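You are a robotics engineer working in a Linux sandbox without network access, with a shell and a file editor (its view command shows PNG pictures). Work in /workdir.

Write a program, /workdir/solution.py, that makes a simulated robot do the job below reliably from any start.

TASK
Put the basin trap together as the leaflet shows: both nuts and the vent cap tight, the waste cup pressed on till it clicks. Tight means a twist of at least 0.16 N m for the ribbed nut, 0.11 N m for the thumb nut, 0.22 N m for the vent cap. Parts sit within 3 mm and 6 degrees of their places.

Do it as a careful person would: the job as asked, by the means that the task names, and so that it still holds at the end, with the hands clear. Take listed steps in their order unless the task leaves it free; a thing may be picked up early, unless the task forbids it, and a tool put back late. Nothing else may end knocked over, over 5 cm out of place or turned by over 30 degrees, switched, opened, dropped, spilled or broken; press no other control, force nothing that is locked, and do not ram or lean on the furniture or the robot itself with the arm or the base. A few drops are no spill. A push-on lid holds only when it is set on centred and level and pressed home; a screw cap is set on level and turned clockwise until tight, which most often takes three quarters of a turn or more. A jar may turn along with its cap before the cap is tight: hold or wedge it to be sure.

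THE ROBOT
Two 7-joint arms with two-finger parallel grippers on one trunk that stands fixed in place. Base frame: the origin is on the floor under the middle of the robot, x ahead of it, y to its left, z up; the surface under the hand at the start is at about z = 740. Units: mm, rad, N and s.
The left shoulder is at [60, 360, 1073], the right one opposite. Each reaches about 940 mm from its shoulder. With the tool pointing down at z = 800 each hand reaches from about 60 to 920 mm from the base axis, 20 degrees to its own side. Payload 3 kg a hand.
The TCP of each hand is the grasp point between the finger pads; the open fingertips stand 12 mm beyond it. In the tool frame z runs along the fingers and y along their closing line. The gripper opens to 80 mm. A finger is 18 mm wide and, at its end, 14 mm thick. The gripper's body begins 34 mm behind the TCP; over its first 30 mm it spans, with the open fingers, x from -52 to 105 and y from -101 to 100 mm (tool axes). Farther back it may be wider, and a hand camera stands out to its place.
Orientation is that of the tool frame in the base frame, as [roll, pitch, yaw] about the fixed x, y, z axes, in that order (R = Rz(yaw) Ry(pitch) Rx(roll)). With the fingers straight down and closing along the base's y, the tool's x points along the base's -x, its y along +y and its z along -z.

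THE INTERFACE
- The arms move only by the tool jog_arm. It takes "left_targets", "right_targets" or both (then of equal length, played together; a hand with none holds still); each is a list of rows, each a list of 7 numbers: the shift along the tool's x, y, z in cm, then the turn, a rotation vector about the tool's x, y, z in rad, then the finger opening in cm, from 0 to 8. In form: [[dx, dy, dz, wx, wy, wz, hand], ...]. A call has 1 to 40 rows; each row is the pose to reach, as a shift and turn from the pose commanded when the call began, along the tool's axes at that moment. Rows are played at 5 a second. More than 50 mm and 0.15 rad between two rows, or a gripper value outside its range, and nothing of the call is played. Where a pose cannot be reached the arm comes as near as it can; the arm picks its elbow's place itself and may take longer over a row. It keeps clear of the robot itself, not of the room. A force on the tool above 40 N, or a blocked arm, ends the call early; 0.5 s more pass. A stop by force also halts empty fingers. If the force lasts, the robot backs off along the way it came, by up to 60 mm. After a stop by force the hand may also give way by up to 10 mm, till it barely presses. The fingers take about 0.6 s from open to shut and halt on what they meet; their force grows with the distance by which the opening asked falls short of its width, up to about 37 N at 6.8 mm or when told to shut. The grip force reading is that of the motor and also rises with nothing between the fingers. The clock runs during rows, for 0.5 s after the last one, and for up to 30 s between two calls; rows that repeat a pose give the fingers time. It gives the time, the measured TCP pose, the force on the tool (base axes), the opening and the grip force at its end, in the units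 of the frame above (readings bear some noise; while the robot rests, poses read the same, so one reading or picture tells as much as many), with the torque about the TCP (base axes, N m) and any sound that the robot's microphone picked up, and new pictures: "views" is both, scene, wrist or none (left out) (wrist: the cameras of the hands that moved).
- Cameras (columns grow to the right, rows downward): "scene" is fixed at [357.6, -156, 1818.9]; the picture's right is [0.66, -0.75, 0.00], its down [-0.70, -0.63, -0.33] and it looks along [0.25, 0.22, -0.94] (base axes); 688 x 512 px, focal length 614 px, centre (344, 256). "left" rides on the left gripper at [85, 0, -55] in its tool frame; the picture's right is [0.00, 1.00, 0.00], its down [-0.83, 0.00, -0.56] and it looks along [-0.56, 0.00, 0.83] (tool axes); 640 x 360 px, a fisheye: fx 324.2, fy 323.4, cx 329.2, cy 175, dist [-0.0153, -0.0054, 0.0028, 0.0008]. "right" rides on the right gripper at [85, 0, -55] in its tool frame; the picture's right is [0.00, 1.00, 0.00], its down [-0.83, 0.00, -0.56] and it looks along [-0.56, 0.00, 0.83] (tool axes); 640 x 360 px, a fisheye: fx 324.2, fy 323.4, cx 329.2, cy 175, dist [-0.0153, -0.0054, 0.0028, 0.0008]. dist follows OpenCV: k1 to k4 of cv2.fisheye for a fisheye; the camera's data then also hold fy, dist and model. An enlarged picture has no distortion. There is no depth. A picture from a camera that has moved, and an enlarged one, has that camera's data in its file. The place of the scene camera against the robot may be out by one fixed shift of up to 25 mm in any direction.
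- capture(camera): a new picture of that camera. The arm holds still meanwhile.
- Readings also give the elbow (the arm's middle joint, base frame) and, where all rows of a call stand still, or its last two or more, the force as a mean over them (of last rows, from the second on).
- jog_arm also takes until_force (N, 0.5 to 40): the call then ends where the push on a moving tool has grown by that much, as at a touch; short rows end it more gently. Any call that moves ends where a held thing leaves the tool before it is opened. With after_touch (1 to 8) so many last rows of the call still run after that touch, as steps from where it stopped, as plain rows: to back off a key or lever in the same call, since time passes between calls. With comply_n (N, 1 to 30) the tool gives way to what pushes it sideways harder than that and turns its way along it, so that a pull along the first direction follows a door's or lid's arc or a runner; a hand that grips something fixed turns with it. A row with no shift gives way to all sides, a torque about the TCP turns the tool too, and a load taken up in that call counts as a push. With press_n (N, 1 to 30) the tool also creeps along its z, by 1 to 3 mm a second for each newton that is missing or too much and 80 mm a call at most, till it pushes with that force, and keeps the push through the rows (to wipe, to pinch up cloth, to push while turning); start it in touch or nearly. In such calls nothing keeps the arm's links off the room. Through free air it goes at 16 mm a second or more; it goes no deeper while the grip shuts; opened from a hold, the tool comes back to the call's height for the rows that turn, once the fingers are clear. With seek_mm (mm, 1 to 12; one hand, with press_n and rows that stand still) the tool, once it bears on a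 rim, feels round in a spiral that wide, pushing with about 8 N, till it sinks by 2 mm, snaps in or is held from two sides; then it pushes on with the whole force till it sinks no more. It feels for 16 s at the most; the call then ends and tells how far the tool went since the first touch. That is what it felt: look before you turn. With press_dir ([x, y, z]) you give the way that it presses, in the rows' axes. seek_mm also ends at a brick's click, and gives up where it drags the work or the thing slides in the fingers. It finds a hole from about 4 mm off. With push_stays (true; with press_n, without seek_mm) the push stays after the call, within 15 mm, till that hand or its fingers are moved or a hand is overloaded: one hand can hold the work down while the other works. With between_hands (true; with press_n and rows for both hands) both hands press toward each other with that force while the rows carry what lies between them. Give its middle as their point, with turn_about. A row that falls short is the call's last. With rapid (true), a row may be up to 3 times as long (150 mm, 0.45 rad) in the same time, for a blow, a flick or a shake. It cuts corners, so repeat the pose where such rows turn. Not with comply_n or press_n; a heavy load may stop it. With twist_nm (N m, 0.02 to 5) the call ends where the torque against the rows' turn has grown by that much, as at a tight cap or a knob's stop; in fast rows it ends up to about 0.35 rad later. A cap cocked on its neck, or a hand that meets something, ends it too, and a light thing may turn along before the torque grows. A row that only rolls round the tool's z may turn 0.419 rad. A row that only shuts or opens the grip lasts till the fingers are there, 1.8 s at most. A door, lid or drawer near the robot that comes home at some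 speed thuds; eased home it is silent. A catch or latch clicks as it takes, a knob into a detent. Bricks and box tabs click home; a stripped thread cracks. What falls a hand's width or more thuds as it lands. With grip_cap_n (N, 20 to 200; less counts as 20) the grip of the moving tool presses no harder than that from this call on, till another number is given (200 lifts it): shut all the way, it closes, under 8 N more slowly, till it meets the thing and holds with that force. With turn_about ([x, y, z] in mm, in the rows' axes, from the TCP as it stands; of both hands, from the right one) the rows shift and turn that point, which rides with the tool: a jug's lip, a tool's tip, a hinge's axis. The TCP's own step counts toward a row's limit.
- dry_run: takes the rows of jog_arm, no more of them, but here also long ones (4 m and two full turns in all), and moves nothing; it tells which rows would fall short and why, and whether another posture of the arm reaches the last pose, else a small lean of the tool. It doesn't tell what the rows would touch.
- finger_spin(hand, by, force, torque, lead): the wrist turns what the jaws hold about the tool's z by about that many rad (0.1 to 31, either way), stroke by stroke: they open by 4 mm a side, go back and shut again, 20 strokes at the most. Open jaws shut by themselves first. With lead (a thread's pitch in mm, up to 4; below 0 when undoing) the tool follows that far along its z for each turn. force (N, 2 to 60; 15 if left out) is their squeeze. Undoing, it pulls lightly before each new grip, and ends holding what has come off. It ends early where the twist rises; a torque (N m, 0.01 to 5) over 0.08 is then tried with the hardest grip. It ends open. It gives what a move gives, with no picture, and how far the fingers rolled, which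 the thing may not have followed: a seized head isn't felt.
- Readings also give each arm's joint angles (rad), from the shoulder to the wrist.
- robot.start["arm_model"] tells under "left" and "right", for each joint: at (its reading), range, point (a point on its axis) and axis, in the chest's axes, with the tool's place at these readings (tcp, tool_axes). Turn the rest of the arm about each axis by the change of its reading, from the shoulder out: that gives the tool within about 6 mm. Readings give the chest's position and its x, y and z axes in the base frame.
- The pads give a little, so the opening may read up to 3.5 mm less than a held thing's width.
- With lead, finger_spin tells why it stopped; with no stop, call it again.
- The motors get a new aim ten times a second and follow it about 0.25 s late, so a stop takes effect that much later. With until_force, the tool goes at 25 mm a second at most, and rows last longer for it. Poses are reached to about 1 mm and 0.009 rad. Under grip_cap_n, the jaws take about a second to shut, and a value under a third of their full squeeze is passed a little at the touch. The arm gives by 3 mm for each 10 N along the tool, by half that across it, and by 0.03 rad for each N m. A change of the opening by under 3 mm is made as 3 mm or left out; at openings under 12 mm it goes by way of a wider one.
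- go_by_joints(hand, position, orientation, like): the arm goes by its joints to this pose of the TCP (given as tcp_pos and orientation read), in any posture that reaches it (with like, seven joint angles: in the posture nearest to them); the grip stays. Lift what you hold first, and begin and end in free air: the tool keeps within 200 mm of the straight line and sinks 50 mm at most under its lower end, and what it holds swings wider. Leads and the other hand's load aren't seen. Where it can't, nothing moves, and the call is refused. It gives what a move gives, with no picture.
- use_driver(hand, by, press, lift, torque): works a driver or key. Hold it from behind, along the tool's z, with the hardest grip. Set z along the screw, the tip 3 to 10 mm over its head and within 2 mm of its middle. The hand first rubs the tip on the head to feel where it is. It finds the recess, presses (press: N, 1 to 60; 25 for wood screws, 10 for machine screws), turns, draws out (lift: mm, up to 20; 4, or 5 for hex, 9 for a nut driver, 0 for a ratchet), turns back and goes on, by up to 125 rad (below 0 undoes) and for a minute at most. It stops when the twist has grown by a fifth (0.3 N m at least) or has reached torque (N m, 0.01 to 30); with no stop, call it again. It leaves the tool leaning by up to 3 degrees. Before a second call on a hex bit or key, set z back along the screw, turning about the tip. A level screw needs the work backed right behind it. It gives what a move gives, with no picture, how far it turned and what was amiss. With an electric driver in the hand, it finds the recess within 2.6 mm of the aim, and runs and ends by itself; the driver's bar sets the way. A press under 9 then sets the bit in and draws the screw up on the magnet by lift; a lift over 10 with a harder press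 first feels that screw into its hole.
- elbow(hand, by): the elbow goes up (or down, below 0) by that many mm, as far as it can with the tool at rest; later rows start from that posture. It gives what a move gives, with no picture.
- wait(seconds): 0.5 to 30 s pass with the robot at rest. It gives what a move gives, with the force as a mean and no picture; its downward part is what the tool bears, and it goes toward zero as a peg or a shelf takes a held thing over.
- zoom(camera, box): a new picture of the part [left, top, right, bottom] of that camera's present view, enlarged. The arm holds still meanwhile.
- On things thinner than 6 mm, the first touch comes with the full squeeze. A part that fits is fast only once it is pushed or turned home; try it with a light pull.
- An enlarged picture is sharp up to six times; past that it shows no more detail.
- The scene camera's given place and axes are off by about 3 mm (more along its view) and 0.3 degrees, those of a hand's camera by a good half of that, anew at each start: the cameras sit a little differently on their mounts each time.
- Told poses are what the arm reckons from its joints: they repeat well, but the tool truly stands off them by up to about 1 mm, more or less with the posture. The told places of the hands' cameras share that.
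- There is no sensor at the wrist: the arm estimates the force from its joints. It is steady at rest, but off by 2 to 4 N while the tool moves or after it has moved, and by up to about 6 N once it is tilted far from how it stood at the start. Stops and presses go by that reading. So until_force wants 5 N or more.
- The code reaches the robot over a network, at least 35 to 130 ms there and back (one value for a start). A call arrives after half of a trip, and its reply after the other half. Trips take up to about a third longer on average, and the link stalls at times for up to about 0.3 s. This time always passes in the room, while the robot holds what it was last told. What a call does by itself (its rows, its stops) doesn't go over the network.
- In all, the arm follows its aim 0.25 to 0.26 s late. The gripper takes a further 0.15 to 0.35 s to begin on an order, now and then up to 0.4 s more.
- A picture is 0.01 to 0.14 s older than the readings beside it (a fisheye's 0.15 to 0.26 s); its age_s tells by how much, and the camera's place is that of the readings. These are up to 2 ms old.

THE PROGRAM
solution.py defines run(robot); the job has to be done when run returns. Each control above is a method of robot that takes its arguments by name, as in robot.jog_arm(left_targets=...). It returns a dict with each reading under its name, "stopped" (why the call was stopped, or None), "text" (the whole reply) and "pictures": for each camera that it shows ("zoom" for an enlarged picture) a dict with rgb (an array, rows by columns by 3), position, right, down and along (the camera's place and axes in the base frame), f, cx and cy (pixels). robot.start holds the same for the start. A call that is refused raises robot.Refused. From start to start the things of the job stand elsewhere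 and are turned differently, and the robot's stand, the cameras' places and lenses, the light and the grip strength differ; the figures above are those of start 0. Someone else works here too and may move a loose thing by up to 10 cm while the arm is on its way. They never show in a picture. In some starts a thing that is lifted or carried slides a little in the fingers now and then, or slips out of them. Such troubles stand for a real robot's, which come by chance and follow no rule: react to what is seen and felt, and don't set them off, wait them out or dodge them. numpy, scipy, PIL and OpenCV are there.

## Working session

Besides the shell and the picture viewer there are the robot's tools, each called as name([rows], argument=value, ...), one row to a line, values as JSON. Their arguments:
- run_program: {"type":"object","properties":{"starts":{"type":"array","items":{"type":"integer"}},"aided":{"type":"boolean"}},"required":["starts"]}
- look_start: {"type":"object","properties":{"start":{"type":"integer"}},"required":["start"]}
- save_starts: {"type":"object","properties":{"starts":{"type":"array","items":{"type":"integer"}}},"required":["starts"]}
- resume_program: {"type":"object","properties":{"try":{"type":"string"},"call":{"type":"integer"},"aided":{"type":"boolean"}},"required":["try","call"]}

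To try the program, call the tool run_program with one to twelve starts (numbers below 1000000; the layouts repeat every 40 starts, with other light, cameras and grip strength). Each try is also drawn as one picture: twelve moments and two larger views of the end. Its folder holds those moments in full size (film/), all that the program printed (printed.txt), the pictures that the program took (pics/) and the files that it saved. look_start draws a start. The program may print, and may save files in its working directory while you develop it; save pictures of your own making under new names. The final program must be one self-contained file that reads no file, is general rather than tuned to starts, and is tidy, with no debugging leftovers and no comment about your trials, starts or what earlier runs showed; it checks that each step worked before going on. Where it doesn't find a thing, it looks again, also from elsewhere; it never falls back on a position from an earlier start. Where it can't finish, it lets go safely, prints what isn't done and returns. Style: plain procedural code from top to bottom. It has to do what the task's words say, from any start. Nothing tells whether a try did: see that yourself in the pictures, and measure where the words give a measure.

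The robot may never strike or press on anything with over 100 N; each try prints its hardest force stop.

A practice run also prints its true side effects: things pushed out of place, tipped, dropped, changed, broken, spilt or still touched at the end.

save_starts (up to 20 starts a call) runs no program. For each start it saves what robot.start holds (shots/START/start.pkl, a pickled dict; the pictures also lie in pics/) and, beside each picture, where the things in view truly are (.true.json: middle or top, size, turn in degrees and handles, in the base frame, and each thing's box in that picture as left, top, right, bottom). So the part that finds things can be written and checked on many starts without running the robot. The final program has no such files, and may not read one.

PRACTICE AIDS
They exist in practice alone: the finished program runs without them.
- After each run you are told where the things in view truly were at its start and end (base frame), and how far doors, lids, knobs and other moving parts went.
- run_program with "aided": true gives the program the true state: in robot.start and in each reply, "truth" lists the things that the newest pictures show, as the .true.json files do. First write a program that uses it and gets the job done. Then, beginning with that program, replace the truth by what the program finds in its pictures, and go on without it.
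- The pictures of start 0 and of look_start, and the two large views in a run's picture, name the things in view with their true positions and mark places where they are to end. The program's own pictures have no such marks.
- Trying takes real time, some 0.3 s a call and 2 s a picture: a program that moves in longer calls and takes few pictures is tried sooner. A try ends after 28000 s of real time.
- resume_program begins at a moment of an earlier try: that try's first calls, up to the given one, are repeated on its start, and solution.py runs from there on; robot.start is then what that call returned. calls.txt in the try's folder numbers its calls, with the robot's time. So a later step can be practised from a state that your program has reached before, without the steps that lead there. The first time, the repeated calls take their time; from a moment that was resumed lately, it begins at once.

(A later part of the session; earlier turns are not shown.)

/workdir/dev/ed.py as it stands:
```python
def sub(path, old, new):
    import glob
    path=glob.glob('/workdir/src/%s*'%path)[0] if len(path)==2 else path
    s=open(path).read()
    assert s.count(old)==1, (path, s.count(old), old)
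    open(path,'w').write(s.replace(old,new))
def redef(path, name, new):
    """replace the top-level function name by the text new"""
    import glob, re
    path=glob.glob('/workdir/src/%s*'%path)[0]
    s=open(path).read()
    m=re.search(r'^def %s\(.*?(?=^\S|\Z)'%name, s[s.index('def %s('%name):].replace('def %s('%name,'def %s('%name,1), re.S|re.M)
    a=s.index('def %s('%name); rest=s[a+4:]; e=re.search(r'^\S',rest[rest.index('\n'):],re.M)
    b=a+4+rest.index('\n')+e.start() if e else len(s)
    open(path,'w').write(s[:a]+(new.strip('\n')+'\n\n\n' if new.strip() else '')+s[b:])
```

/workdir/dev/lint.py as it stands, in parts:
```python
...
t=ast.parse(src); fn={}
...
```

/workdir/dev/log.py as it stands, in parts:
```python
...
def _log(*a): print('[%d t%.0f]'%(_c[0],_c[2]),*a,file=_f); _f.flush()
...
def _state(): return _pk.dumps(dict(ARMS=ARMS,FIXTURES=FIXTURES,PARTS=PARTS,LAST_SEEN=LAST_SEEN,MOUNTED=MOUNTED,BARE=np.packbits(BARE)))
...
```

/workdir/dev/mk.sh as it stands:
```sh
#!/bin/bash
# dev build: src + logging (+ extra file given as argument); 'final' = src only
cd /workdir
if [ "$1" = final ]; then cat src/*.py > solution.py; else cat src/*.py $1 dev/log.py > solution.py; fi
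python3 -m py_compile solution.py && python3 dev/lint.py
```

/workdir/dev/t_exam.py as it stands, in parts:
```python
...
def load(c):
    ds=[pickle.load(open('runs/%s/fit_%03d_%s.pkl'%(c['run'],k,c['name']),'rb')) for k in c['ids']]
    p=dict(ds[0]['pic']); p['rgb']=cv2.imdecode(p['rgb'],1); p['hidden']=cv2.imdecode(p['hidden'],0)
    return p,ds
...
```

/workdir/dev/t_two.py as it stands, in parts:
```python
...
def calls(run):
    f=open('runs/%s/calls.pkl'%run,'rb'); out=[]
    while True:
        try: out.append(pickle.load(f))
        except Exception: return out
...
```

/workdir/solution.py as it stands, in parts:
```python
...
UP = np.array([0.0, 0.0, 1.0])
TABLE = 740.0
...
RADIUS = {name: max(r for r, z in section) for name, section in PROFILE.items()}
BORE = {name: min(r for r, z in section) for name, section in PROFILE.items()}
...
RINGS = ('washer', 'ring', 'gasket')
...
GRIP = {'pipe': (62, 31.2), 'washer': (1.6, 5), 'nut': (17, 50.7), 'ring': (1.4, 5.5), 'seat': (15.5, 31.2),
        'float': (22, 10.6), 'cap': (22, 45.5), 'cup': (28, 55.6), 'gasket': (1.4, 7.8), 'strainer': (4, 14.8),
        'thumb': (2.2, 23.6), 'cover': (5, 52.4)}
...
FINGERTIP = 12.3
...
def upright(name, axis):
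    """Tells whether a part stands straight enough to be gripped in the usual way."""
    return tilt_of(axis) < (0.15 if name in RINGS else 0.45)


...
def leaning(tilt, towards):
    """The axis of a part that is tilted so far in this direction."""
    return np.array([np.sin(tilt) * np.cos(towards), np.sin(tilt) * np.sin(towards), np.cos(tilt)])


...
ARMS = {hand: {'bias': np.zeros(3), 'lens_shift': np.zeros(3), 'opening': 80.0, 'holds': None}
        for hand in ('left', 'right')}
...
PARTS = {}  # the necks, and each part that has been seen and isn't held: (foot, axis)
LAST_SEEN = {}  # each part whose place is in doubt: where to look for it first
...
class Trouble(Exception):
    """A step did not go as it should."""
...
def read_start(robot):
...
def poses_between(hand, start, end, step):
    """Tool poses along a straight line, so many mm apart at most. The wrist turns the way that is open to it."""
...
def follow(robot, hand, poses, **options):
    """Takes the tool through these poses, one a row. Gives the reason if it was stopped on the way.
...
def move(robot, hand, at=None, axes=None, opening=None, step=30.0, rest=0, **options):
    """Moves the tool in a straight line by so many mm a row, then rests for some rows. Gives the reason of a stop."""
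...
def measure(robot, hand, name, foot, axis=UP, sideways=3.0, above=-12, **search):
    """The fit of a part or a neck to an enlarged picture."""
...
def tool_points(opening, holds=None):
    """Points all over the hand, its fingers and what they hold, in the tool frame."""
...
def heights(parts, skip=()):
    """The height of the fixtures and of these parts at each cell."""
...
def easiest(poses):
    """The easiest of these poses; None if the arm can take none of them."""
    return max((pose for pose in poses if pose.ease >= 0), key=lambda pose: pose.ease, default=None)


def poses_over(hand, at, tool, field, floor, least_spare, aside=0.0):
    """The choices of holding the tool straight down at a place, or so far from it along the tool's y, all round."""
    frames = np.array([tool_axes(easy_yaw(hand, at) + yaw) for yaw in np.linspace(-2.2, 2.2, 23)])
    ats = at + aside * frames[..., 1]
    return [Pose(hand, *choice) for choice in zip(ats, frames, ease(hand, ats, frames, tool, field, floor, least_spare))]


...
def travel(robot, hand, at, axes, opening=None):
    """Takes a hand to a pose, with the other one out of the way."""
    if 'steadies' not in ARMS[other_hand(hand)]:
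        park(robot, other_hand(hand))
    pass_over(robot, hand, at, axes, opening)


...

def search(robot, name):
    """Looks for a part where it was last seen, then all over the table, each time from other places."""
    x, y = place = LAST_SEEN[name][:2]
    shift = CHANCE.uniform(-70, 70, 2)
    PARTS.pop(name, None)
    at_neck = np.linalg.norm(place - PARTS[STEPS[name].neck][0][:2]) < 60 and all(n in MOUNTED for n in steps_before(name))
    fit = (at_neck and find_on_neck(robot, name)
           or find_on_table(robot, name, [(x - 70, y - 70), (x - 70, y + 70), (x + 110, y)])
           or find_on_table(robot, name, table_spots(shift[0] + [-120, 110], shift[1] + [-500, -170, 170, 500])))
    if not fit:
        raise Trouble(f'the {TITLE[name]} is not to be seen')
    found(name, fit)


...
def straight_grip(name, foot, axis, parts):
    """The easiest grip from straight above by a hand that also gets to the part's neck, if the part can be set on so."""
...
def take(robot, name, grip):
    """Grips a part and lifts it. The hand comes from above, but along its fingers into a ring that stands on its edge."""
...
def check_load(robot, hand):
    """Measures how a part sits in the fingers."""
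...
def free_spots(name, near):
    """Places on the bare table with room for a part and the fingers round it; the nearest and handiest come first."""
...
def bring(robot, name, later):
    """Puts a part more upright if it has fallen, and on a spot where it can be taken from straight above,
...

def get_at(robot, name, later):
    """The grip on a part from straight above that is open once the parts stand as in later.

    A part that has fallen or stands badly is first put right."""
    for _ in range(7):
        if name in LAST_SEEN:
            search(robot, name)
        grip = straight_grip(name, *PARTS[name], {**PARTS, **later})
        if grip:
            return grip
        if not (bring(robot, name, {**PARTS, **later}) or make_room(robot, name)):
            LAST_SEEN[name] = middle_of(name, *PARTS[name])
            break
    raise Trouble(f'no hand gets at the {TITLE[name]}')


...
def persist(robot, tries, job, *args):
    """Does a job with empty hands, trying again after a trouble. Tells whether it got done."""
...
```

```bash
cd /workdir; cp -r src data/src_v13b 2>/dev/null; python3 - <<'E'
import sys; sys.path.insert(0,'dev')
from ed import *
sub('70','''def get_at(robot, name, later):''','''def round_boss(name):
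    """Tells whether a ring has fallen round the strainer's boss, where no finger fits into it."""
    foot, axis = PARTS[name]
    return (name in RINGS and upright(name, axis) and 'strainer' in PARTS
            and np.linalg.norm((foot - PARTS['strainer'][0])[:2]) < BORE[name] - 4)


def lift_off(robot, name):
    """Takes a ring lightly by its outside and lays it on the table beside the strainer. Tells whether there was a way."""
    at = np.r_[PARTS[name][0][:2], PARTS['strainer'][0][2] + 4 + FINGERTIP]
    opening, field = 2 * RADIUS[name] + 14, heights(PARTS, [name, 'strainer'])
    for spot in sorted(free_spots(name, at), key=lambda spot: np.linalg.norm(spot - at))[:20]:
        stations = [at, *np.linspace(at, np.r_[spot[:2], at[2]], 4) + UP * 16, spot + UP * (FINGERTIP + 1.5)]
        ways = [way for hand in ARMS
                for way in zip(*(poses_over(hand, place, tool_points(opening), field, TABLE, 4) for place in stations))]
        way = max(ways, key=lambda way: min(pose.ease for pose in way))
        if min(pose.ease for pose in way) >= 0:
            break
    else:
        return False
    hand, path = way[0].hand, [(pose.at, pose.axes) for pose in way]
    travel(robot, hand, at + UP * 30, way[0].axes, opening)
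    if not move(robot, hand, *path[0], step=4, rest=2, until_force=6):
        move(robot, hand, opening=2 * RADIUS[name] - 4, rest=6, grip_cap_n=20)
        follow(robot, hand, [row for leg in zip(path, path[1:]) for row in poses_between(hand, *leg, 8)], until_force=8)
        move(robot, hand, opening=opening, rest=4)
    LAST_SEEN[name] = ARMS[hand]['at']
    move(robot, hand, ARMS[hand]['at'] + UP * 30, step=10)
    return True


def get_at(robot, name, later):''')
sub('70','''            search(robot, name)
        grip = straight_grip(name, *PARTS[name], {**PARTS, **later})''','''            search(robot, name)
        if round_boss(name) and lift_off(robot, name):
            continue
        grip = straight_grip(name, *PARTS[name], {**PARTS, **later})''')
E
cat > dev/x_boss.py <<'E'
# practice harness: rings are let fall round the strainer's boss and taken up again
_rng=np.random.default_rng()
def fetch(robot,name):
    grip=get_at(robot,name,{}); take(robot,name,grip); hand=grip.hand; arm=ARMS[hand]
    move(robot,hand,arm['at']+UP*30,rest=3); check_load(robot,hand)
def prop(robot,name):
    hand=next(h for h in ARMS if ARMS[h]['holds']); arm=ARMS[hand]; H=arm['holds']
    c=PARTS['strainer'][0]; a=_rng.uniform(0,6.28); foot=c+UP*14+_rng.uniform(0,BORE[name]-11)*leaning(np.pi/2,a)
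    pose=easiest(poses_over(hand,foot+UP*14,tool_points(40),heights(PARTS,['strainer']),TABLE,4,-H['foot'][1]))
    if not pose: raise Trouble('no place')
    axes=pose.axes; at=foot-axes@H['foot']
    travel(robot,hand,at+UP*30,axes)
    fit=measure(robot,hand,'strainer',c,sideways=6,depth=1)
    if fit.share>0.62: at=at+(fit.foot-c)*[1,1,0]
    move(robot,hand,at,axes,step=4,rest=2)
    arm['holds']=None; move(robot,hand,opening=GRIP[name][1]+3.6,rest=6)
    follow(robot,hand,[(at+axes[:,0]*1.3*s,axes) for s in (1,1,-1,-1,1,1,-1,-1,0)]); move(robot,hand,opening=14,rest=5); move(robot,hand,arm['at']+UP*40,step=8)
    LAST_SEEN[name]=foot; _log('DROPPED',name,foot,'strainer',c)
_lo=lift_off
def lift_off(robot,name):
    _log('== lift_off',name,PARTS[name],PARTS['strainer']); r=_lo(robot,name); _log('  -> lift_off',r); return r
def run(robot):
    read_start(robot)
    if persist(robot,3,survey) and persist(robot,3,calibrate,'left'):
        for k,name in enumerate(['ring',_rng.choice(['washer','gasket']).item(),'ring']):
            if k==2: persist(robot,2,lambda robot:bring(robot,'strainer',PARTS))
            if not persist(robot,2,fetch,name): continue
            try: prop(robot,name)
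            except Trouble as t: _log('no prop',t); continue
            n=_c[0]; open('state_%d.pkl'%n,'wb').write(_state()); ok=persist(robot,5,fetch,name); t=_T.get(name,(0,{}))
            _log('RESULT',name,ok,'calls',_c[0]-n,t[1].get('centre'),t[1].get('tilt'))
    persist(robot,2,park,'left')
E
dev/mk.sh dev/x_boss.py
```

```text
unused: []
longest line 160
```

run_program(starts=[750,751,753,755,756,758,765,772], aided=true)

```text
start 750: the program crashed; ended at 1546 s after 581 calls; force stops 0; side effects: trap washer is still touched; picture: runs/095_start750/film.png
truly, at the start (base frame, mm): inlet pipe middle [535.0, 407.0, 782.0], turned -157.0 degrees; blue washer middle [744.0, 263.0, 761.0], turned -64.0 degrees; red ring middle [638.0, 478.0, 759.0], turned -64.0 degrees; valve seat middle [574.0, 136.0, 752.0], turned -150.0 degrees; valve float middle [492.0, -265.0, 756.0], turned 38.0 degrees; black gasket middle [709.0, 333.0, 760.0], turned -64.0 degrees; strainer middle [672.0, 409.0, 762.0], turned -64.0 degrees; drain cover middle [573.0, -332.0, 751.0], turned -146.0 degrees; ribbed nut middle [930.0, 444.0, 753.0], turned -125.0 degrees; vent cap middle [496.0, -316.0, 761.0], turned 91.0 degrees; waste cup middle [840.0, 315.0, 774.0], turned 17.0 degrees; thumb nut middle [614.0, -171.0, 746.0], turned -2.0 degrees; ribbed board middle [692.0, 369.0, 748.0], turned -64.0 degrees
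truly, at the end (base frame, mm): inlet pipe middle [535.0, 407.0, 782.0], turned -157.0 degrees; blue washer middle [534.0, 46.0, 769.0], turned -74.0 degrees; red ring middle [714.0, 433.0, 749.0], turned -51.0 degrees; valve seat middle [574.0, 136.0, 752.0], turned -150.0 degrees; valve float middle [492.0, -265.0, 756.0], turned 38.0 degrees; black gasket middle [709.0, 333.0, 760.0], turned -64.0 degrees; strainer middle [705.0, 427.0, 752.0], turned -53.0 degrees; drain cover middle [573.0, -332.0, 751.0], turned -146.0 degrees; ribbed nut middle [930.0, 444.0, 753.0], turned -125.0 degrees; vent cap middle [496.0, -316.0, 761.0], turned 91.0 degrees; waste cup middle [840.0, 315.0, 774.0], turned 17.0 degrees; thumb nut middle [614.0, -171.0, 746.0], turned -2.0 degrees; ribbed board middle [692.0, 369.0, 748.0], turned -64.0 degrees; leaflet middle [913.0, -88.0, 873.0], turned -90.0 degrees
Trouble: no hand gets at the red ring.
Trouble: no hand gets at the red ring.
Trouble: no hand gets at the red ring.
Trouble: no hand gets at the red ring.
Trouble: the red ring is not where it should be.
Trouble: the strainer is not where it should be.
Traceback (most recent call last):
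  File "solution.py", line 2168, in run
    try: _run(_Spy(robot))
         ~~~~^^^^^^^^^^^^^
  File "solution.py", line 2080, in run
    if k==2: persist(robot,2,lambda robot:bring(robot,'strainer',PARTS))
             ~~~~~~~^^^^^^^^^^^^^^^^^^^^^^^^^^^^^^^^^^^^^^^^^^^^^^^^^^^^
  File "solution.py", line 2034, in persist
    job(robot, *args)
    ~~~^^^^^^^^^^^^^^
  File "solution.py", line 2080, in <lambda>
    if k==2: persist(robot,2,lambda robot:bring(robot,'strainer',PARTS))
                                          ~~~~~^^^^^^^^^^^^^^^^^^^^^^^^
  File "solution.py", line 2156, in wrapped
    try: r=fn(*a,**k)
           ~~^^^^^^^^
  File "solution.py", line 1653, in bring
    ways, plans = ways_to_bring(name), []
                  ~~~~~~~~~~~~~^^^^^^
  File "solution.py", line 1628, in ways_to_bring
    best = {(grip.hand, *np.round(PARTS[name][1] @ grip.axes, 2)): grip for grip in any_grips(name, PARTS)}
                                                                                    ~~~~~~~~~^^^^^^^^^^^^^
  File "solution.py", line 1377, in any_grips
    (foot, axis), few = parts[name], (-0.6, -0.4, -0.2, 0, 0.2, 0.4)
                        ~~~~~^^^^^^
KeyError: 'strainer'

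start 751: the program ran to its end; ended at 1265 s after 434 calls; force stops 0; side effects: none; picture: runs/095_start751/film.png
truly, at the start (base frame, mm): inlet pipe middle [486.0, 464.0, 782.0], turned 79.0 degrees; blue washer middle [773.0, 303.0, 761.0], turned -107.0 degrees; red ring middle [844.0, 532.0, 759.0], turned -107.0 degrees; valve seat middle [583.0, -234.0, 752.0], turned -89.0 degrees; valve float middle [578.0, -27.0, 756.0], turned -114.0 degrees; black gasket middle [796.0, 378.0, 760.0], turned -107.0 degrees; strainer middle [821.0, 459.0, 762.0], turned -107.0 degrees; drain cover middle [481.0, -194.0, 751.0], turned -165.0 degrees; ribbed nut middle [760.0, 134.0, 753.0], turned -123.0 degrees; vent cap middle [716.0, -152.0, 761.0], turned -118.0 degrees; waste cup middle [442.0, 371.0, 774.0], turned 171.0 degrees; thumb nut middle [634.0, -161.0, 746.0], turned 174.0 degrees; leaflet middle [961.0, 10.0, 873.0], turned -75.0 degrees
truly, at the end (base frame, mm): inlet pipe middle [486.0, 464.0, 782.0], turned 79.0 degrees; blue washer middle [481.0, 170.0, 744.0], turned -116.0 degrees; red ring middle [834.0, 466.0, 762.0], turned -145.0 degrees; valve seat middle [583.0, -234.0, 752.0], turned -89.0 degrees; valve float middle [578.0, -27.0, 756.0], turned -114.0 degrees; black gasket middle [796.0, 378.0, 760.0], turned -107.0 degrees; strainer middle [826.0, 460.0, 762.0], turned -108.0 degrees; drain cover middle [481.0, -194.0, 751.0], turned -165.0 degrees; ribbed nut middle [760.0, 134.0, 753.0], turned -123.0 degrees; vent cap middle [716.0, -152.0, 761.0], turned -118.0 degrees; waste cup middle [442.0, 371.0, 774.0], turned 171.0 degrees; thumb nut middle [634.0, -161.0, 746.0], turned 174.0 degrees
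Trouble: no hand gets at the red ring.
Trouble: no hand gets at the red ring.
Trouble: the strainer is not where it should be.
Trouble: the red ring is not where it should be.
Trouble: the red ring is not where it should be.
Trouble: the red ring is not where it should be.
Trouble: the red ring is not where it should be.

start 753: the program ran to its end; ended at 2580 s after 870 calls; force stops 0; side effects: none; picture: runs/095_start753/film.png
truly, at the start (base frame, mm): inlet pipe middle [609.0, 272.0, 782.0], turned -108.0 degrees; blue washer middle [753.0, 306.0, 761.0], turned -91.0 degrees; red ring middle [758.0, 546.0, 759.0], turned -91.0 degrees; valve seat middle [597.0, 38.0, 752.0], turned 0.0 degrees; valve float middle [663.0, -50.0, 756.0], turned -165.0 degrees; black gasket middle [755.0, 384.0, 760.0], turned -91.0 degrees; strainer middle [756.0, 469.0, 762.0], turned -91.0 degrees; drain cover middle [727.0, -303.0, 751.0], turned 46.0 degrees; ribbed nut middle [561.0, 465.0, 753.0], turned 45.0 degrees; vent cap middle [534.0, -79.0, 761.0], turned 63.0 degrees; waste cup middle [554.0, 179.0, 774.0], turned 117.0 degrees; thumb nut middle [590.0, 89.0, 746.0], turned -155.0 degrees
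truly, at the end (base frame, mm): inlet pipe middle [609.0, 272.0, 782.0], turned -108.0 degrees; blue washer middle [749.0, 466.0, 769.0], turned -78.0 degrees; red ring middle [743.0, 470.0, 762.0], turned -111.0 degrees; valve seat middle [597.0, 38.0, 752.0], turned 0.0 degrees; valve float middle [663.0, -50.0, 756.0], turned -165.0 degrees; black gasket middle [509.0, 290.0, 743.0], turned -105.0 degrees; strainer middle [753.0, 468.0, 762.0], turned -88.0 degrees; drain cover middle [727.0, -303.0, 751.0], turned 46.0 degrees; ribbed nut middle [561.0, 465.0, 753.0], turned 45.0 degrees; vent cap middle [534.0, -79.0, 761.0], turned 63.0 degrees; waste cup middle [554.0, 179.0, 774.0], turned 117.0 degrees; thumb nut middle [590.0, 89.0, 746.0], turned -155.0 degrees
Trouble: no hand gets at the red ring.
Trouble: no hand gets at the red ring.
Trouble: no hand gets at the red ring.
Trouble: no hand gets at the red ring.
Trouble: no hand gets at the red ring.
Trouble: no hand gets at the blue washer.
Trouble: no hand gets at the blue washer.
Trouble: no hand gets at the blue washer.
Trouble: no hand gets at the blue washer.
Trouble: no hand gets at the blue washer.
Trouble: no hand gets at the red ring.
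Trouble: no hand gets at the red ring.

start 755: the program crashed; ended at 2833 s after 958 calls; force stops 0; side effects: none; picture: runs/095_start755/film.png
truly, at the start (base frame, mm): inlet pipe middle [548.0, -17.0, 782.0], turned -92.0 degrees; blue washer middle [772.0, 239.0, 761.0], turned -96.0 degrees; red ring middle [797.0, 477.0, 759.0], turned -96.0 degrees; valve seat middle [796.0, -201.0, 752.0], turned -57.0 degrees; valve float middle [638.0, -118.0, 756.0], turned -11.0 degrees; black gasket middle [780.0, 316.0, 760.0], turned -96.0 degrees; strainer middle [789.0, 401.0, 762.0], turned -96.0 degrees; drain cover middle [550.0, -89.0, 751.0], turned -84.0 degrees; ribbed nut middle [576.0, 383.0, 753.0], turned 95.0 degrees; vent cap middle [797.0, -79.0, 761.0], turned 87.0 degrees; waste cup middle [552.0, 298.0, 774.0], turned -11.0 degrees; thumb nut middle [583.0, -181.0, 746.0], turned 60.0 degrees; ribbed board middle [784.0, 356.0, 748.0], turned -96.0 degrees
truly, at the end (base frame, mm): inlet pipe middle [548.0, -17.0, 782.0], turned -92.0 degrees; blue washer middle [772.0, 239.0, 761.0], turned -96.0 degrees; red ring middle [510.0, 200.0, 742.0], turned -173.0 degrees; valve seat middle [796.0, -201.0, 752.0], turned -57.0 degrees; valve float middle [638.0, -118.0, 756.0], turned -11.0 degrees; black gasket middle [630.0, 200.0, 743.0], turned -59.0 degrees; strainer middle [537.0, 83.0, 745.0], turned -117.0 degrees; drain cover middle [550.0, -89.0, 751.0], turned -84.0 degrees; ribbed nut middle [576.0, 383.0, 753.0], turned 95.0 degrees; vent cap middle [797.0, -79.0, 761.0], turned 87.0 degrees; waste cup middle [552.0, 298.0, 774.0], turned -11.0 degrees; thumb nut middle [583.0, -181.0, 746.0], turned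 60.0 degrees; ribbed board middle [784.0, 356.0, 748.0], turned -96.0 degrees
Trouble: no hand gets at the red ring.
Trouble: no hand gets at the red ring.
Trouble: no hand gets at the red ring.
Trouble: the red ring is not where it should be.
Trouble: no hand gets at the black gasket.
Trouble: no hand gets at the black gasket.
Trouble: no hand gets at the black gasket.
Trouble: the black gasket is not where it should be.
Trouble: the strainer slipped out of the fingers.
Traceback (most recent call last):
  File "solution.py", line 2168, in run
    try: _run(_Spy(robot))
         ~~~~^^^^^^^^^^^^^
  File "solution.py", line 2080, in run
    if k==2: persist(robot,2,lambda robot:bring(robot,'strainer',PARTS))
             ~~~~~~~^^^^^^^^^^^^^^^^^^^^^^^^^^^^^^^^^^^^^^^^^^^^^^^^^^^^
  File "solution.py", line 2034, in persist
    job(robot, *args)
    ~~~^^^^^^^^^^^^^^
  File "solution.py", line 2080, in <lambda>
    if k==2: persist(robot,2,lambda robot:bring(robot,'strainer',PARTS))
                                          ~~~~~^^^^^^^^^^^^^^^^^^^^^^^^
  File "solution.py", line 2156, in wrapped
    try: r=fn(*a,**k)
           ~~^^^^^^^^
  File "solution.py", line 1653, in bring
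    ways, plans = ways_to_bring(name), []
                  ~~~~~~~~~~~~~^^^^^^
  File "solution.py", line 1628, in ways_to_bring
    best = {(grip.hand, *np.round(PARTS[name][1] @ grip.axes, 2)): grip for grip in any_grips(name, PARTS)}
                                                                                    ~~~~~~~~~^^^^^^^^^^^^^
  File "solution.py", line 1377, in any_grips
    (foot, axis), few = parts[name], (-0.6, -0.4, -0.2, 0, 0.2, 0.4)
                        ~~~~~^^^^^^
KeyError: 'strainer'

start 756: the program crashed; ended at 1706 s after 621 calls; force stops 0; side effects: none; picture: runs/095_start756/film.png
truly, at the start (base frame, mm): inlet pipe middle [376.0, -100.0, 782.0], turned -2.0 degrees; blue washer middle [604.0, 24.0, 761.0], turned -103.0 degrees; red ring middle [656.0, 258.0, 759.0], turned -103.0 degrees; valve seat middle [588.0, -205.0, 752.0], turned -106.0 degrees; valve float middle [595.0, -303.0, 756.0], turned -59.0 degrees; black gasket middle [621.0, 100.0, 760.0], turned -103.0 degrees; strainer middle [639.0, 183.0, 762.0], turned -103.0 degrees; drain cover middle [315.0, -481.0, 751.0], turned -179.0 degrees; ribbed nut middle [374.0, 102.0, 753.0], turned -22.0 degrees; vent cap middle [359.0, -209.0, 761.0], turned -108.0 degrees; waste cup middle [345.0, 257.0, 774.0], turned 150.0 degrees; thumb nut middle [347.0, -343.0, 746.0], turned -3.0 degrees; leaflet middle [810.0, -296.0, 873.0], turned -82.0 degrees; ribbed board middle [630.0, 139.0, 748.0], turned -103.0 degrees
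truly, at the end (base frame, mm): inlet pipe middle [376.0, -100.0, 782.0], turned -2.0 degrees; blue washer middle [419.0, 20.0, 744.0], turned -112.0 degrees; red ring middle [342.0, -12.0, 745.0], turned -142.0 degrees; valve seat middle [588.0, -205.0, 752.0], turned -106.0 degrees; black gasket middle [621.0, 100.0, 760.0], turned -102.0 degrees; strainer middle [333.0, -11.0, 745.0], turned -141.0 degrees; drain cover middle [315.0, -481.0, 751.0], turned -179.0 degrees; ribbed nut middle [472.0, 111.0, 753.0], turned -23.0 degrees; vent cap middle [359.0, -209.0, 761.0], turned -108.0 degrees; waste cup middle [345.0, 257.0, 774.0], turned 150.0 degrees; thumb nut middle [347.0, -343.0, 746.0], turned -3.0 degrees; ribbed board middle [629.0, 139.0, 748.0], turned -102.0 degrees
Trouble: no hand gets at the red ring.
Trouble: no hand gets at the red ring.
Trouble: no hand gets at the red ring.
Trouble: the red ring is not where it should be.
Trouble: no hand gets at the red ring.
Trouble: the strainer is not where it should be.
Traceback (most recent call last):
  File "solution.py", line 2168, in run
    try: _run(_Spy(robot))
         ~~~~^^^^^^^^^^^^^
  File "solution.py", line 2080, in run
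    if k==2: persist(robot,2,lambda robot:bring(robot,'strainer',PARTS))
             ~~~~~~~^^^^^^^^^^^^^^^^^^^^^^^^^^^^^^^^^^^^^^^^^^^^^^^^^^^^
  File "solution.py", line 2034, in persist
    job(robot, *args)
    ~~~^^^^^^^^^^^^^^
  File "solution.py", line 2080, in <lambda>
    if k==2: persist(robot,2,lambda robot:bring(robot,'strainer',PARTS))
                                          ~~~~~^^^^^^^^^^^^^^^^^^^^^^^^
  File "solution.py", line 2156, in wrapped
    try: r=fn(*a,**k)
           ~~^^^^^^^^
  File "solution.py", line 1653, in bring
    ways, plans = ways_to_bring(name), []
                  ~~~~~~~~~~~~~^^^^^^
  File "solution.py", line 1628, in ways_to_bring
    best = {(grip.hand, *np.round(PARTS[name][1] @ grip.axes, 2)): grip for grip in any_grips(name, PARTS)}
                                                                                    ~~~~~~~~~^^^^^^^^^^^^^
  File "solution.py", line 1377, in any_grips
    (foot, axis), few = parts[name], (-0.6, -0.4, -0.2, 0, 0.2, 0.4)
                        ~~~~~^^^^^^
KeyError: 'strainer'

start 758: the program crashed; ended at 1528 s after 533 calls; force stops 0; side effects: none; picture: runs/095_start758/film.png
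truly, at the start (base frame, mm): inlet pipe middle [474.0, 242.0, 782.0], turned 17.0 degrees; blue washer middle [689.0, 108.0, 761.0], turned -78.0 degrees; red ring middle [639.0, 343.0, 759.0], turned -78.0 degrees; valve seat middle [558.0, -195.0, 752.0], turned -123.0 degrees; valve float middle [397.0, -329.0, 756.0], turned 159.0 degrees; black gasket middle [673.0, 184.0, 760.0], turned -78.0 degrees; strainer middle [655.0, 267.0, 762.0], turned -78.0 degrees; drain cover middle [579.0, -410.0, 751.0], turned 89.0 degrees; ribbed nut middle [361.0, -4.0, 753.0], turned 61.0 degrees; vent cap middle [449.0, -231.0, 761.0], turned 179.0 degrees; waste cup middle [396.0, 314.0, 774.0], turned 27.0 degrees; thumb nut middle [617.0, 12.0, 746.0], turned -24.0 degrees; leaflet middle [774.0, -176.0, 873.0], turned -97.0 degrees; ribbed board middle [664.0, 223.0, 748.0], turned -78.0 degrees
truly, at the end (base frame, mm): inlet pipe middle [474.0, 242.0, 782.0], turned 17.0 degrees; blue washer middle [420.0, -69.0, 744.0], turned -65.0 degrees; red ring middle [391.0, 145.0, 745.0], turned -108.0 degrees; valve seat middle [558.0, -195.0, 752.0], turned -123.0 degrees; valve float middle [397.0, -329.0, 756.0], turned 159.0 degrees; black gasket middle [673.0, 184.0, 760.0], turned -78.0 degrees; strainer middle [380.0, 146.0, 745.0], turned -103.0 degrees; drain cover middle [579.0, -410.0, 751.0], turned 89.0 degrees; ribbed nut middle [361.0, -4.0, 753.0], turned 61.0 degrees; vent cap middle [449.0, -231.0, 761.0], turned 179.0 degrees; waste cup middle [396.0, 314.0, 774.0], turned 27.0 degrees; thumb nut middle [617.0, 12.0, 746.0], turned -24.0 degrees; ribbed board middle [665.0, 223.0, 748.0], turned -78.0 degrees
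Trouble: no hand gets at the red ring.
Trouble: no hand gets at the red ring.
Trouble: the red ring is not where it should be.
Trouble: no hand gets at the red ring.
Trouble: the red ring is not where it should be.
Trouble: the strainer is not where it should be.
Traceback (most recent call last):
  File "solution.py", line 2168, in run
    try: _run(_Spy(robot))
         ~~~~^^^^^^^^^^^^^
  File "solution.py", line 2080, in run
    if k==2: persist(robot,2,lambda robot:bring(robot,'strainer',PARTS))
             ~~~~~~~^^^^^^^^^^^^^^^^^^^^^^^^^^^^^^^^^^^^^^^^^^^^^^^^^^^^
  File "solution.py", line 2034, in persist
    job(robot, *args)
    ~~~^^^^^^^^^^^^^^
  File "solution.py", line 2080, in <lambda>
    if k==2: persist(robot,2,lambda robot:bring(robot,'strainer',PARTS))
                                          ~~~~~^^^^^^^^^^^^^^^^^^^^^^^^
  File "solution.py", line 2156, in wrapped
    try: r=fn(*a,**k)
           ~~^^^^^^^^
  File "solution.py", line 1653, in bring
    ways, plans = ways_to_bring(name), []
                  ~~~~~~~~~~~~~^^^^^^
  File "solution.py", line 1628, in ways_to_bring
    best = {(grip.hand, *np.round(PARTS[name][1] @ grip.axes, 2)): grip for grip in any_grips(name, PARTS)}
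                                                                                    ~~~~~~~~~^^^^^^^^^^^^^
  File "solution.py", line 1377, in any_grips
    (foot, axis), few = parts[name], (-0.6, -0.4, -0.2, 0, 0.2, 0.4)
                        ~~~~~^^^^^^
KeyError: 'strainer'

start 765: the program ran to its end; ended at 1107 s after 365 calls; force stops 0; side effects: none; picture: runs/095_start765/film.png
truly, at the start (base frame, mm): inlet pipe middle [428.0, 331.0, 782.0], turned -29.0 degrees; blue washer middle [646.0, 294.0, 761.0], turned -103.0 degrees; red ring middle [700.0, 528.0, 759.0], turned -103.0 degrees; valve seat middle [523.0, -215.0, 752.0], turned -81.0 degrees; valve float middle [699.0, 91.0, 756.0], turned -38.0 degrees; black gasket middle [664.0, 370.0, 760.0], turned -103.0 degrees; strainer middle [683.0, 453.0, 762.0], turned -103.0 degrees; drain cover middle [539.0, -64.0, 751.0], turned 60.0 degrees; ribbed nut middle [515.0, 282.0, 753.0], turned -27.0 degrees; vent cap middle [484.0, 126.0, 761.0], turned 84.0 degrees; waste cup middle [641.0, 650.0, 774.0], turned 142.0 degrees; thumb nut middle [617.0, -255.0, 746.0], turned -89.0 degrees; leaflet middle [853.0, -5.0, 873.0], turned -84.0 degrees; ribbed board middle [673.0, 409.0, 748.0], turned -103.0 degrees
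truly, at the end (base frame, mm): inlet pipe middle [428.0, 331.0, 782.0], turned -29.0 degrees; blue washer middle [692.0, 451.0, 761.0], turned -84.0 degrees; red ring middle [784.0, 438.0, 745.0], turned -106.0 degrees; valve seat middle [523.0, -215.0, 752.0], turned -81.0 degrees; valve float middle [699.0, 91.0, 756.0], turned -38.0 degrees; black gasket middle [420.0, 199.0, 743.0], turned -126.0 degrees; strainer middle [784.0, 438.0, 745.0], turned -106.0 degrees; drain cover middle [539.0, -64.0, 751.0], turned 60.0 degrees; ribbed nut middle [515.0, 282.0, 753.0], turned -27.0 degrees; vent cap middle [484.0, 126.0, 761.0], turned 84.0 degrees; waste cup middle [641.0, 650.0, 774.0], turned 142.0 degrees; thumb nut middle [617.0, -255.0, 746.0], turned -89.0 degrees
Trouble: the red ring is not where it should be.
Trouble: the red ring is not where it should be.
Trouble: the red ring is not where it should be.
Trouble: the red ring is not where it should be.
Trouble: the red ring is not where it should be.
Trouble: no hand gets at the blue washer.
Trouble: the red ring is not where it should be.
Trouble: no hand gets at the blue washer.
Trouble: the red ring is not where it should be.
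Trouble: no hand gets at the blue washer.
Trouble: the red ring is not where it should be.
Trouble: the red ring is not where it should be.

start 772: the program crashed; ended at 1443 s after 533 calls; force stops 0; side effects: none; picture: runs/095_start772/film.png
truly, at the start (base frame, mm): inlet pipe middle [521.0, -25.0, 782.0], turned 121.0 degrees; blue washer middle [654.0, 140.0, 761.0], turned -86.0 degrees; red ring middle [637.0, 379.0, 759.0], turned -86.0 degrees; valve seat middle [449.0, -80.0, 752.0], turned -162.0 degrees; valve float middle [729.0, -264.0, 756.0], turned -144.0 degrees; black gasket middle [648.0, 217.0, 760.0], turned -86.0 degrees; strainer middle [642.0, 302.0, 762.0], turned -86.0 degrees; drain cover middle [581.0, -211.0, 751.0], turned 99.0 degrees; ribbed nut middle [759.0, 428.0, 753.0], turned 140.0 degrees; vent cap middle [524.0, -392.0, 761.0], turned 99.0 degrees; waste cup middle [473.0, 147.0, 774.0], turned 28.0 degrees; thumb nut middle [731.0, -117.0, 746.0], turned 66.0 degrees; ribbed board middle [646.0, 257.0, 748.0], turned -86.0 degrees
truly, at the end (base frame, mm): inlet pipe middle [521.0, -25.0, 782.0], turned 121.0 degrees; blue washer middle [539.0, 230.0, 752.0], turned -75.0 degrees; red ring middle [529.0, 225.0, 745.0], turned -98.0 degrees; valve seat middle [449.0, -80.0, 752.0], turned -162.0 degrees; valve float middle [729.0, -264.0, 756.0], turned -144.0 degrees; black gasket middle [649.0, 217.0, 760.0], turned -86.0 degrees; strainer middle [538.0, 228.0, 745.0], turned -109.0 degrees; drain cover middle [581.0, -211.0, 751.0], turned 99.0 degrees; ribbed nut middle [759.0, 428.0, 753.0], turned 140.0 degrees; vent cap middle [524.0, -392.0, 761.0], turned 99.0 degrees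; waste cup middle [473.0, 147.0, 774.0], turned 28.0 degrees; thumb nut middle [731.0, -117.0, 746.0], turned 66.0 degrees; ribbed board middle [646.0, 257.0, 748.0], turned -86.0 degrees
Trouble: no hand gets at the red ring.
Trouble: the red ring is not where it should be.
Trouble: no hand gets at the red ring.
Trouble: the red ring is not where it should be.
Trouble: the red ring is not where it should be.
Trouble: the blue washer is not where it should be.
Trouble: the blue washer is not where it should be.
Trouble: the blue washer is not where it should be.
Trouble: the blue washer is not where it should be.
Trouble: the blue washer is not where it should be.
Trouble: the strainer is not where it should be.
Traceback (most recent call last):
  File "solution.py", line 2168, in run
    try: _run(_Spy(robot))
         ~~~~^^^^^^^^^^^^^
  File "solution.py", line 2080, in run
    if k==2: persist(robot,2,lambda robot:bring(robot,'strainer',PARTS))
             ~~~~~~~^^^^^^^^^^^^^^^^^^^^^^^^^^^^^^^^^^^^^^^^^^^^^^^^^^^^
  File "solution.py", line 2034, in persist
    job(robot, *args)
    ~~~^^^^^^^^^^^^^^
  File "solution.py", line 2080, in <lambda>
    if k==2: persist(robot,2,lambda robot:bring(robot,'strainer',PARTS))
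                                          ~~~~~^^^^^^^^^^^^^^^^^^^^^^^^
  File "solution.py", line 2156, in wrapped
    try: r=fn(*a,**k)
           ~~^^^^^^^^
  File "solution.py", line 1653, in bring
    ways, plans = ways_to_bring(name), []
                  ~~~~~~~~~~~~~^^^^^^
  File "solution.py", line 1628, in ways_to_bring
    best = {(grip.hand, *np.round(PARTS[name][1] @ grip.axes, 2)): grip for grip in any_grips(name, PARTS)}
                                                                                    ~~~~~~~~~^^^^^^^^^^^^^
  File "solution.py", line 1377, in any_grips
    (foot, axis), few = parts[name], (-0.6, -0.4, -0.2, 0, 0.2, 0.4)
                        ~~~~~^^^^^^
KeyError: 'strainer'
```

```bash
cd /workdir; for s in 750 751 753 755 756 758 765 772; do echo "== $s: lift_off $(grep -c '== lift_off' runs/095_start$s/log.txt) false $(grep -c 'lift_off False' runs/095_start$s/log.txt)"; grep RESULT runs/095_start$s/log.txt; done; awk '/DROPPED/{c++} c==1' runs/095_start751/log.txt | grep -v "FIT.*examine" | cut -c1-230 | head -60
```

```text
== 750: lift_off 31 false 0
[509 t1348] RESULT ring False calls 463 [714.0, 433.0, 749.0] 14
[575 t1532] RESULT washer True calls 50 [674.0, 423.0, 816.0] 1
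== 751: lift_off 20 false 0
[385 t1142] RESULT ring False calls 337 [834.0, 466.0, 762.0] 0
== 753: lift_off 55 false 6
[571 t1651] RESULT ring False calls 526 [745.0, 471.0, 762.0] 0
[645 t1933] RESULT washer False calls 58 [753.0, 470.0, 769.0] 0
== 755: lift_off 49 false 0
[497 t1414] RESULT ring True calls 449 [523.0, 110.0, 801.0] 2
[941 t2788] RESULT gasket True calls 420 [527.0, 125.0, 801.0] 0
== 756: lift_off 32 false 0
[571 t1583] RESULT ring False calls 523 [341.0, -11.0, 745.0] 0
[607 t1667] RESULT washer True calls 20 [336.0, -15.0, 807.0] 8
== 758: lift_off 25 false 0
[488 t1419] RESULT ring False calls 440 [390.0, 145.0, 745.0] 0
[523 t1493] RESULT washer True calls 18 [386.0, 115.0, 805.0] 14
== 765: lift_off 10 false 0
[149 t390] RESULT ring False calls 105 [783.0, 439.0, 745.0] 0
[331 t1002] RESULT washer False calls 166 [692.0, 451.0, 761.0] 27
== 772: lift_off 22 false 0
[430 t1196] RESULT ring False calls 385 [527.0, 226.0, 745.0] 0
[527 t1427] RESULT washer False calls 78 [540.0, 230.0, 752.0] 11
[48 t124] DROPPED ring [821.73 462.75 771.  ] strainer [819. 459. 757.]
[48 t124] == search ring
[55 t135]   -> washer[774, 303, 757]0.91 nut[762, 135, 740]0.85 ring[825, 465, 757]0.76 float[580, -24, 740]0.88 gasket[798, 378, 757]0.62 strainer[481, -204, 740]0.52
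[57 t146]   -> (array([823.49, 463.88, 757.09]), array([0., 0., 1.]))
[57 t146] == lift_off ring (array([823.49, 463.88, 757.09]), array([0., 0., 1.])) (array([819., 459., 757.]), array([0., 0., 1.]))
[59 t163] lift_off<lift_off  l [823.6 463.6 773.1] w 60.8 F [-0.5  0.3  0. ] {'until_force': 6} 
[60 t166] lift_off<lift_off  l [823.8 463.3 773.2] w 45.4 F [ 0.1 -0.9 -0.4]  
[61 t167] lift_off<lift_off  l [823.2 463.5 788. ] w 42.1 F [-0.7 -0.7  0.3] {'until_force': 8} ['stopped in row 3 (left hand): the held thing left the tool; the commanded pose is now the measured one']
[62 t169] lift_off<lift_off  l [823.1 463.7 788.3] w 61.2 F [ 0.1 -0.9  0.2]  
[63 t171] lift_off<lift_off  l [823.2 463.8 818.1] w 61.2 F [ 0.9  2.4 -0.1]  
[63 t171]   -> lift_off True
[63 t171] == search ring
[70 t182]   -> washer[774, 305, 757]0.91 nut[762, 136, 740]0.85 ring[826, 465, 757]0.74 float[580, -24, 740]0.87 gasket[798, 378, 757]0.63 strainer[482, -204, 740]0.50
[72 t192]   -> (array([824.42, 464.64, 757.07]), array([0., 0., 1.]))
[72 t192] == lift_off ring (array([824.42, 464.64, 757.07]), array([0., 0., 1.])) (array([819., 459., 757.]), array([0., 0., 1.]))
[74 t208] lift_off<lift_off  l [824.8 464.2 773. ] w 60.8 F [-0.4  1.  -1.5] {'until_force': 6} 
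[75 t211] lift_off<lift_off  l [824.8 464.2 773.1] w 45.4 F [-0.5  1.1 -1.5]  
[76 t212] lift_off<lift_off  l [824.3 464.3 788.1] w 42.1 F [-0.5  0.3 -0.8] {'until_force': 8} ['stopped in row 3 (left hand): the held thing left the tool; the commanded pose is now the measured one']
[77 t214] lift_off<lift_off  l [824.4 464.5 788.1] w 60.8 F [-0.2 -0.6 -0.8]  
[78 t215] lift_off<lift_off  l [824.2 464.5 817.4] w 60.8 F [-1.   1.  -1.2]  
[78 t215]   -> lift_off True
[78 t215] == search ring
[85 t227]   -> washer[774, 303, 757]0.91 nut[762, 135, 740]0.84 ring[828, 465, 757]0.77 float[579, -24, 740]0.87 gasket[798, 378, 757]0.62 strainer[481, -204, 740]0.51
[87 t238]   -> (array([826.21, 464.29, 757.  ]), array([0., 0., 1.]))
[87 t238] == lift_off ring (array([826.21, 464.29, 757.  ]), array([0., 0., 1.])) (array([819., 459., 757.]), array([0., 0., 1.]))
[89 t255] lift_off<lift_off  l [826.1 464.9 773.2] w 60.8 F [-1.8  1.4  0.4] {'until_force': 6} 
[90 t258] lift_off<lift_off  l [826.1 464.9 773.3] w 45.4 F [-1.8  1.4  0.4]  
[91 t259] lift_off<lift_off  l [826.2 464.6 788.3] w 42.1 F [0.2 2.9 1.5] {'until_force': 8} ['stopped in row 3 (left hand): the held thing left the tool; the commanded pose is now the measured one']
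[92 t261] lift_off<lift_off  l [825.9 464.6 787.9] w 61.2 F [-1.2  1.3 -1.7]  
[93 t262] lift_off<lift_off  l [826.  464.7 818.3] w 61.2 F [ 1.2 -0.7 -3.1]  
[93 t262]   -> lift_off True
[93 t262] == search ring
[100 t274]   -> washer[774, 305, 757]0.91 nut[762, 135, 740]0.84 ring[828, 465, 757]0.77 float[579, -24, 740]0.88 gasket[798, 378, 757]0.63 strainer[481, -204, 740]0.51
[102 t283]   -> (array([826.41, 464.55, 757.08]), array([0., 0., 1.]))
[102 t283] == lift_off ring (array([826.41, 464.55, 757.08]), array([0., 0., 1.])) (array([819., 459., 757.]), array([0., 0., 1.]))
[104 t298] lift_off<lift_off  l [826.2 464.8 773.1] w 60.8 F [-1.8  2.  -0.2] {'until_force': 6} 
[105 t301] lift_off<lift_off  l [826.2 464.7 773.2] w 45.4 F [-1.8  2.1 -0.2]  
[106 t302] lift_off<lift_off  l [826.2 464.7 787.4] w 42.1 F [-0.5  1.1 -1.6] {'until_force': 8} ['stopped in row 3 (left hand): the held thing left the tool; the commanded pose is now the measured one']
[107 t304] lift_off<lift_off  l [826.3 464.8 787.4] w 60.8 F [ 0.3  0.7 -2.5]  
[108 t306] lift_off<lift_off  l [826.5 465.1 817.4] w 60.8 F [-0.2 -0.8 -2.1]  
[108 t306]   -> lift_off True
[108 t306] == search ring
[115 t318]   -> washer[775, 305, 757]0.92 nut[762, 136, 740]0.85 ring[828, 465, 757]0.75 float[579, -24, 740]0.86 gasket[798, 378, 757]0.63 strainer[482, -204, 740]0.49
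[117 t326]   -> (array([826.81, 464.51, 757.  ]), array([0., 0., 1.]))
[117 t326] == lift_off ring (array([826.81, 464.51, 757.  ]), array([0., 0., 1.])) (array([819., 459., 757.]), array([0., 0., 1.]))
[119 t341] lift_off<lift_off  l [826.4 464.5 773.2] w 60.8 F [-1.3  2.2 -0.7] {'until_force': 6} 
[120 t344] lift_off<lift_off  l [826.4 464.5 773.2] w 45.4 F [-1.3  2.2 -0.7]  
[121 t345] lift_off<lift_off  l [826.6 464.3 788. ] w 42.1 F [-0.1  0.1 -1.8] {'until_force': 8} ['stopped in row 3 (left hand): the held thing left the tool; the commanded pose is now the measured one']
[122 t347] lift_off<lift_off  l [826.5 464.3 787.8] w 61.2 F [-1.7  1.1 -0.5]  
[123 t349] lift_off<lift_off  l [826.4 464.7 817.4] w 61.2 F [ 0.  -0.5 -0.3]  
[123 t349]   -> lift_off True
[123 t349] == search ring
[130 t360]   -> washer[774, 305, 757]0.92 nut[762, 136, 740]0.85 ring[828, 465, 757]0.77 float[579, -24, 740]0.88 gasket[798, 378, 757]0.63 strainer[481, -204, 740]0.50
[132 t369]   -> (array([827.07, 464.44, 757.  ]), array([0., 0., 1.]))
[132 t369] == lift_off ring (array([827.07, 464.44, 757.  ]), array([0., 0., 1.])) (array([819., 459., 757.]), array([0., 0., 1.]))
[134 t386] lift_off<lift_off  l [827.2 464.1 773.2] w 60.8 F [-2.5 -0.5  0.2] {'until_force': 6} 
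[135 t389] lift_off<lift_off  l [827.2 464.1 773.2] w 45.4 F [-2.5 -0.6  0.1]  
[136 t390] lift_off<lift_off  l [827.3 464.6 787.2] w 42.1 F [-0.4  0.1 -1.9] {'until_force': 8} ['stopped in row 3 (left hand): the held thing left the tool; the commanded pose is now the measured one']
[137 t392] lift_off<lift_off  l [827.4 464.2 787.1] w 61.2 F [-0.3  0.1 -2. ]  
[138 t393] lift_off<lift_off  l [827.3 465.  816.9] w 61.2 F [-1.1  1.3  1.2]  
```

```bash
cd /workdir; cat dev/rs.sh; python3 - <<'E'
import pickle,glob
for s in (751,758,765):
    f=open(f'runs/095_start{s}/calls.pkl','rb'); n=0
    while True:
        try: c,name,who,k,r=pickle.load(f)
        except EOFError: break
        if who.startswith('lift_off') and name=='jog_arm':
            n+=1
            if n>6: break
            rows=k.get('left_targets') or k.get('right_targets')
            print(s,c,len(rows),rows[-1][-1],r['left_tcp_pos'],r['left_width'],r['left_grip_force'],r['stopped'],r.get('heard'))
E
for s in 755 756 758; do echo == $s; grep -A6 '== lift_off' runs/095_start$s/log.txt | grep "until_force': 8" | cut -c1-150 | awk '{print $1,$5,$6,$7,$8,$9,$10,$11, ($0 ~ /left the/ ? "LEFT":"")}' | tail -8; done
```

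```text
#!/bin/bash
# dev/rs.sh TRY CALL [TRY CALL ...] < extra : dev build with those states inlined; extra defines run() and calls restore(robot)
cd /workdir
python3 - "$@" > /tmp/extra.py <<'PY'
import sys,base64,zlib
a=sys.argv[1:]
b=[(int(c),base64.b64encode(zlib.compress(open('/workdir/runs/%s/state_%s.pkl'%(t,c),'rb').read())).decode()) for t,c in zip(a[::2],a[1::2])]
print('''
def restore(robot):
    import pickle,base64,zlib
    all_=[(c,pickle.loads(zlib.decompress(base64.b64decode(b)))) for c,b in %r]
    c,s=min(all_,key=lambda cs:sum(np.linalg.norm(cs[1]['ARMS'][h]['at']-robot.start[h+'_tcp_pos']) for h in ARMS if h+'_tcp_pos' in robot.start))
    for h in ARMS: ARMS[h].update(s['ARMS'][h])
    FIXTURES.update(s['FIXTURES']); PARTS.update(s['PARTS']); LAST_SEEN.update(s['LAST_SEEN']); MOUNTED.extend(s['MOUNTED'])
    BARE[:]=np.unpackbits(s['BARE'])[:BARE.size].reshape(BARE.shape)>0
    [ARMS[h].setdefault('aim',ARMS[h]['at']) for h in ARMS]; note(robot.start); _c[0]=c
'''%b)
PY
cat >> /tmp/extra.py
dev/mk.sh /tmp/extra.py
751 59 10 6.08 [823.6, 463.6, 773.1] 60.8 0.1 None None
751 60 7 4.279999999999999 [823.8, 463.3, 773.2] 45.4 14.0 None None
751 61 23 4.279999999999999 [823.2, 463.5, 788.0] 42.1 0.0 stopped in row 3 (left hand): the held thing left the tool; the commanded pose is now the measured one None
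751 62 5 6.08 [823.1, 463.7, 788.3] 61.2 0.0 None None
751 63 4 6.08 [823.2, 463.8, 818.1] 61.2 0.1 None None
751 74 10 6.08 [824.8, 464.2, 773.0] 60.8 0.0 None None
758 59 10 6.08 [653.6, 267.4, 773.6] 61.0 0.0 None None
758 60 7 4.279999999999999 [653.6, 267.4, 773.6] 45.1 10.9 None None
758 61 23 4.279999999999999 [653.4, 266.9, 789.0] 42.1 0.0 stopped in row 4 (left hand): the held thing left the tool; the commanded pose is now the measured one None
758 62 5 6.08 [653.3, 267.0, 788.8] 61.3 0.1 None None
758 63 4 6.08 [653.3, 267.5, 818.5] 61.3 0.1 None None
758 74 10 6.08 [654.0, 266.2, 773.5] 61.3 0.1 None None
765 55 10 6.08 [686.8, 455.0, 773.6] 60.9 0.0 None None
765 56 7 4.279999999999999 [686.7, 455.0, 773.7] 44.8 16.3 None None
765 57 20 4.279999999999999 [687.0, 454.8, 787.7] 41.3 0.1 stopped in row 3 (left hand): the held thing left the tool; the commanded pose is now the measured one None
765 58 5 6.08 [687.0, 455.0, 787.5] 61.2 0.1 None None
765 59 4 6.08 [687.0, 455.3, 816.8] 61.2 0.1 None None
765 70 10 6.08 [683.2, 456.1, 773.2] 60.9 0.0 None None
== 755
[767 [541.8 126. 772.2] w 42.8 F [-0.5 
[786 [532.4 118.5 772.4] w 52.5 F [-0.9 
[805 [534.7 122.6 772.5] w 52.5 F [-0.5 
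[824 [537.7 126.1 772.8] w 52.5 F [-0.7 
[843 [529. 121. 770.] w 52.5 F [-0.5 LEFT
[862 [534. 126. 772.9] w 42.7 F [-0.6 
[881 [527.1 122.3 769.4] w 55.1 F [ 
[900 [526.8 121.5 770.7] w 52.2 F [-1.9 
== 756
[426 [652.5 188.4 789.3] w 41.2 F [-1.6 
[465 [339.3 -13.5 770.3] w 42.0 F [-0.1 
[483 [339.6 -13.1 770.4] w 40.0 F [-0.4 
[500 [338.6 -13.5 771.8] w 40.8 F [-1. 
[517 [339.3 -12.7 770.2] w 41.2 F [-0.2 
[534 [340.2 -12.9 770.6] w 40.8 F [-1.3 
[551 [340.7 -12.5 771.3] w 41.2 F [-1.8 
[569 [340.9 -11.5 770.6] w 40.8 F [-0.5 
== 758
[344 [383.2 130.5 772.7] w 41.3 F [ 
[362 [386. 121.6 771. ] w 41.6 F 
[380 [388.1 121.8 769.2] w 41.3 F [-0.2 
[397 [392.3 122.6 772. ] w 41.3 F 
[414 [393.1 120.1 770.3] w 41.3 F [-1.1 
[432 [393.9 118.8 771.8] w 41.3 F [ 
[450 [395. 118.1 771.7] w 41.6 F [ 
[469 [382.3 152.3 772.2] w 42.1 F [ 
```

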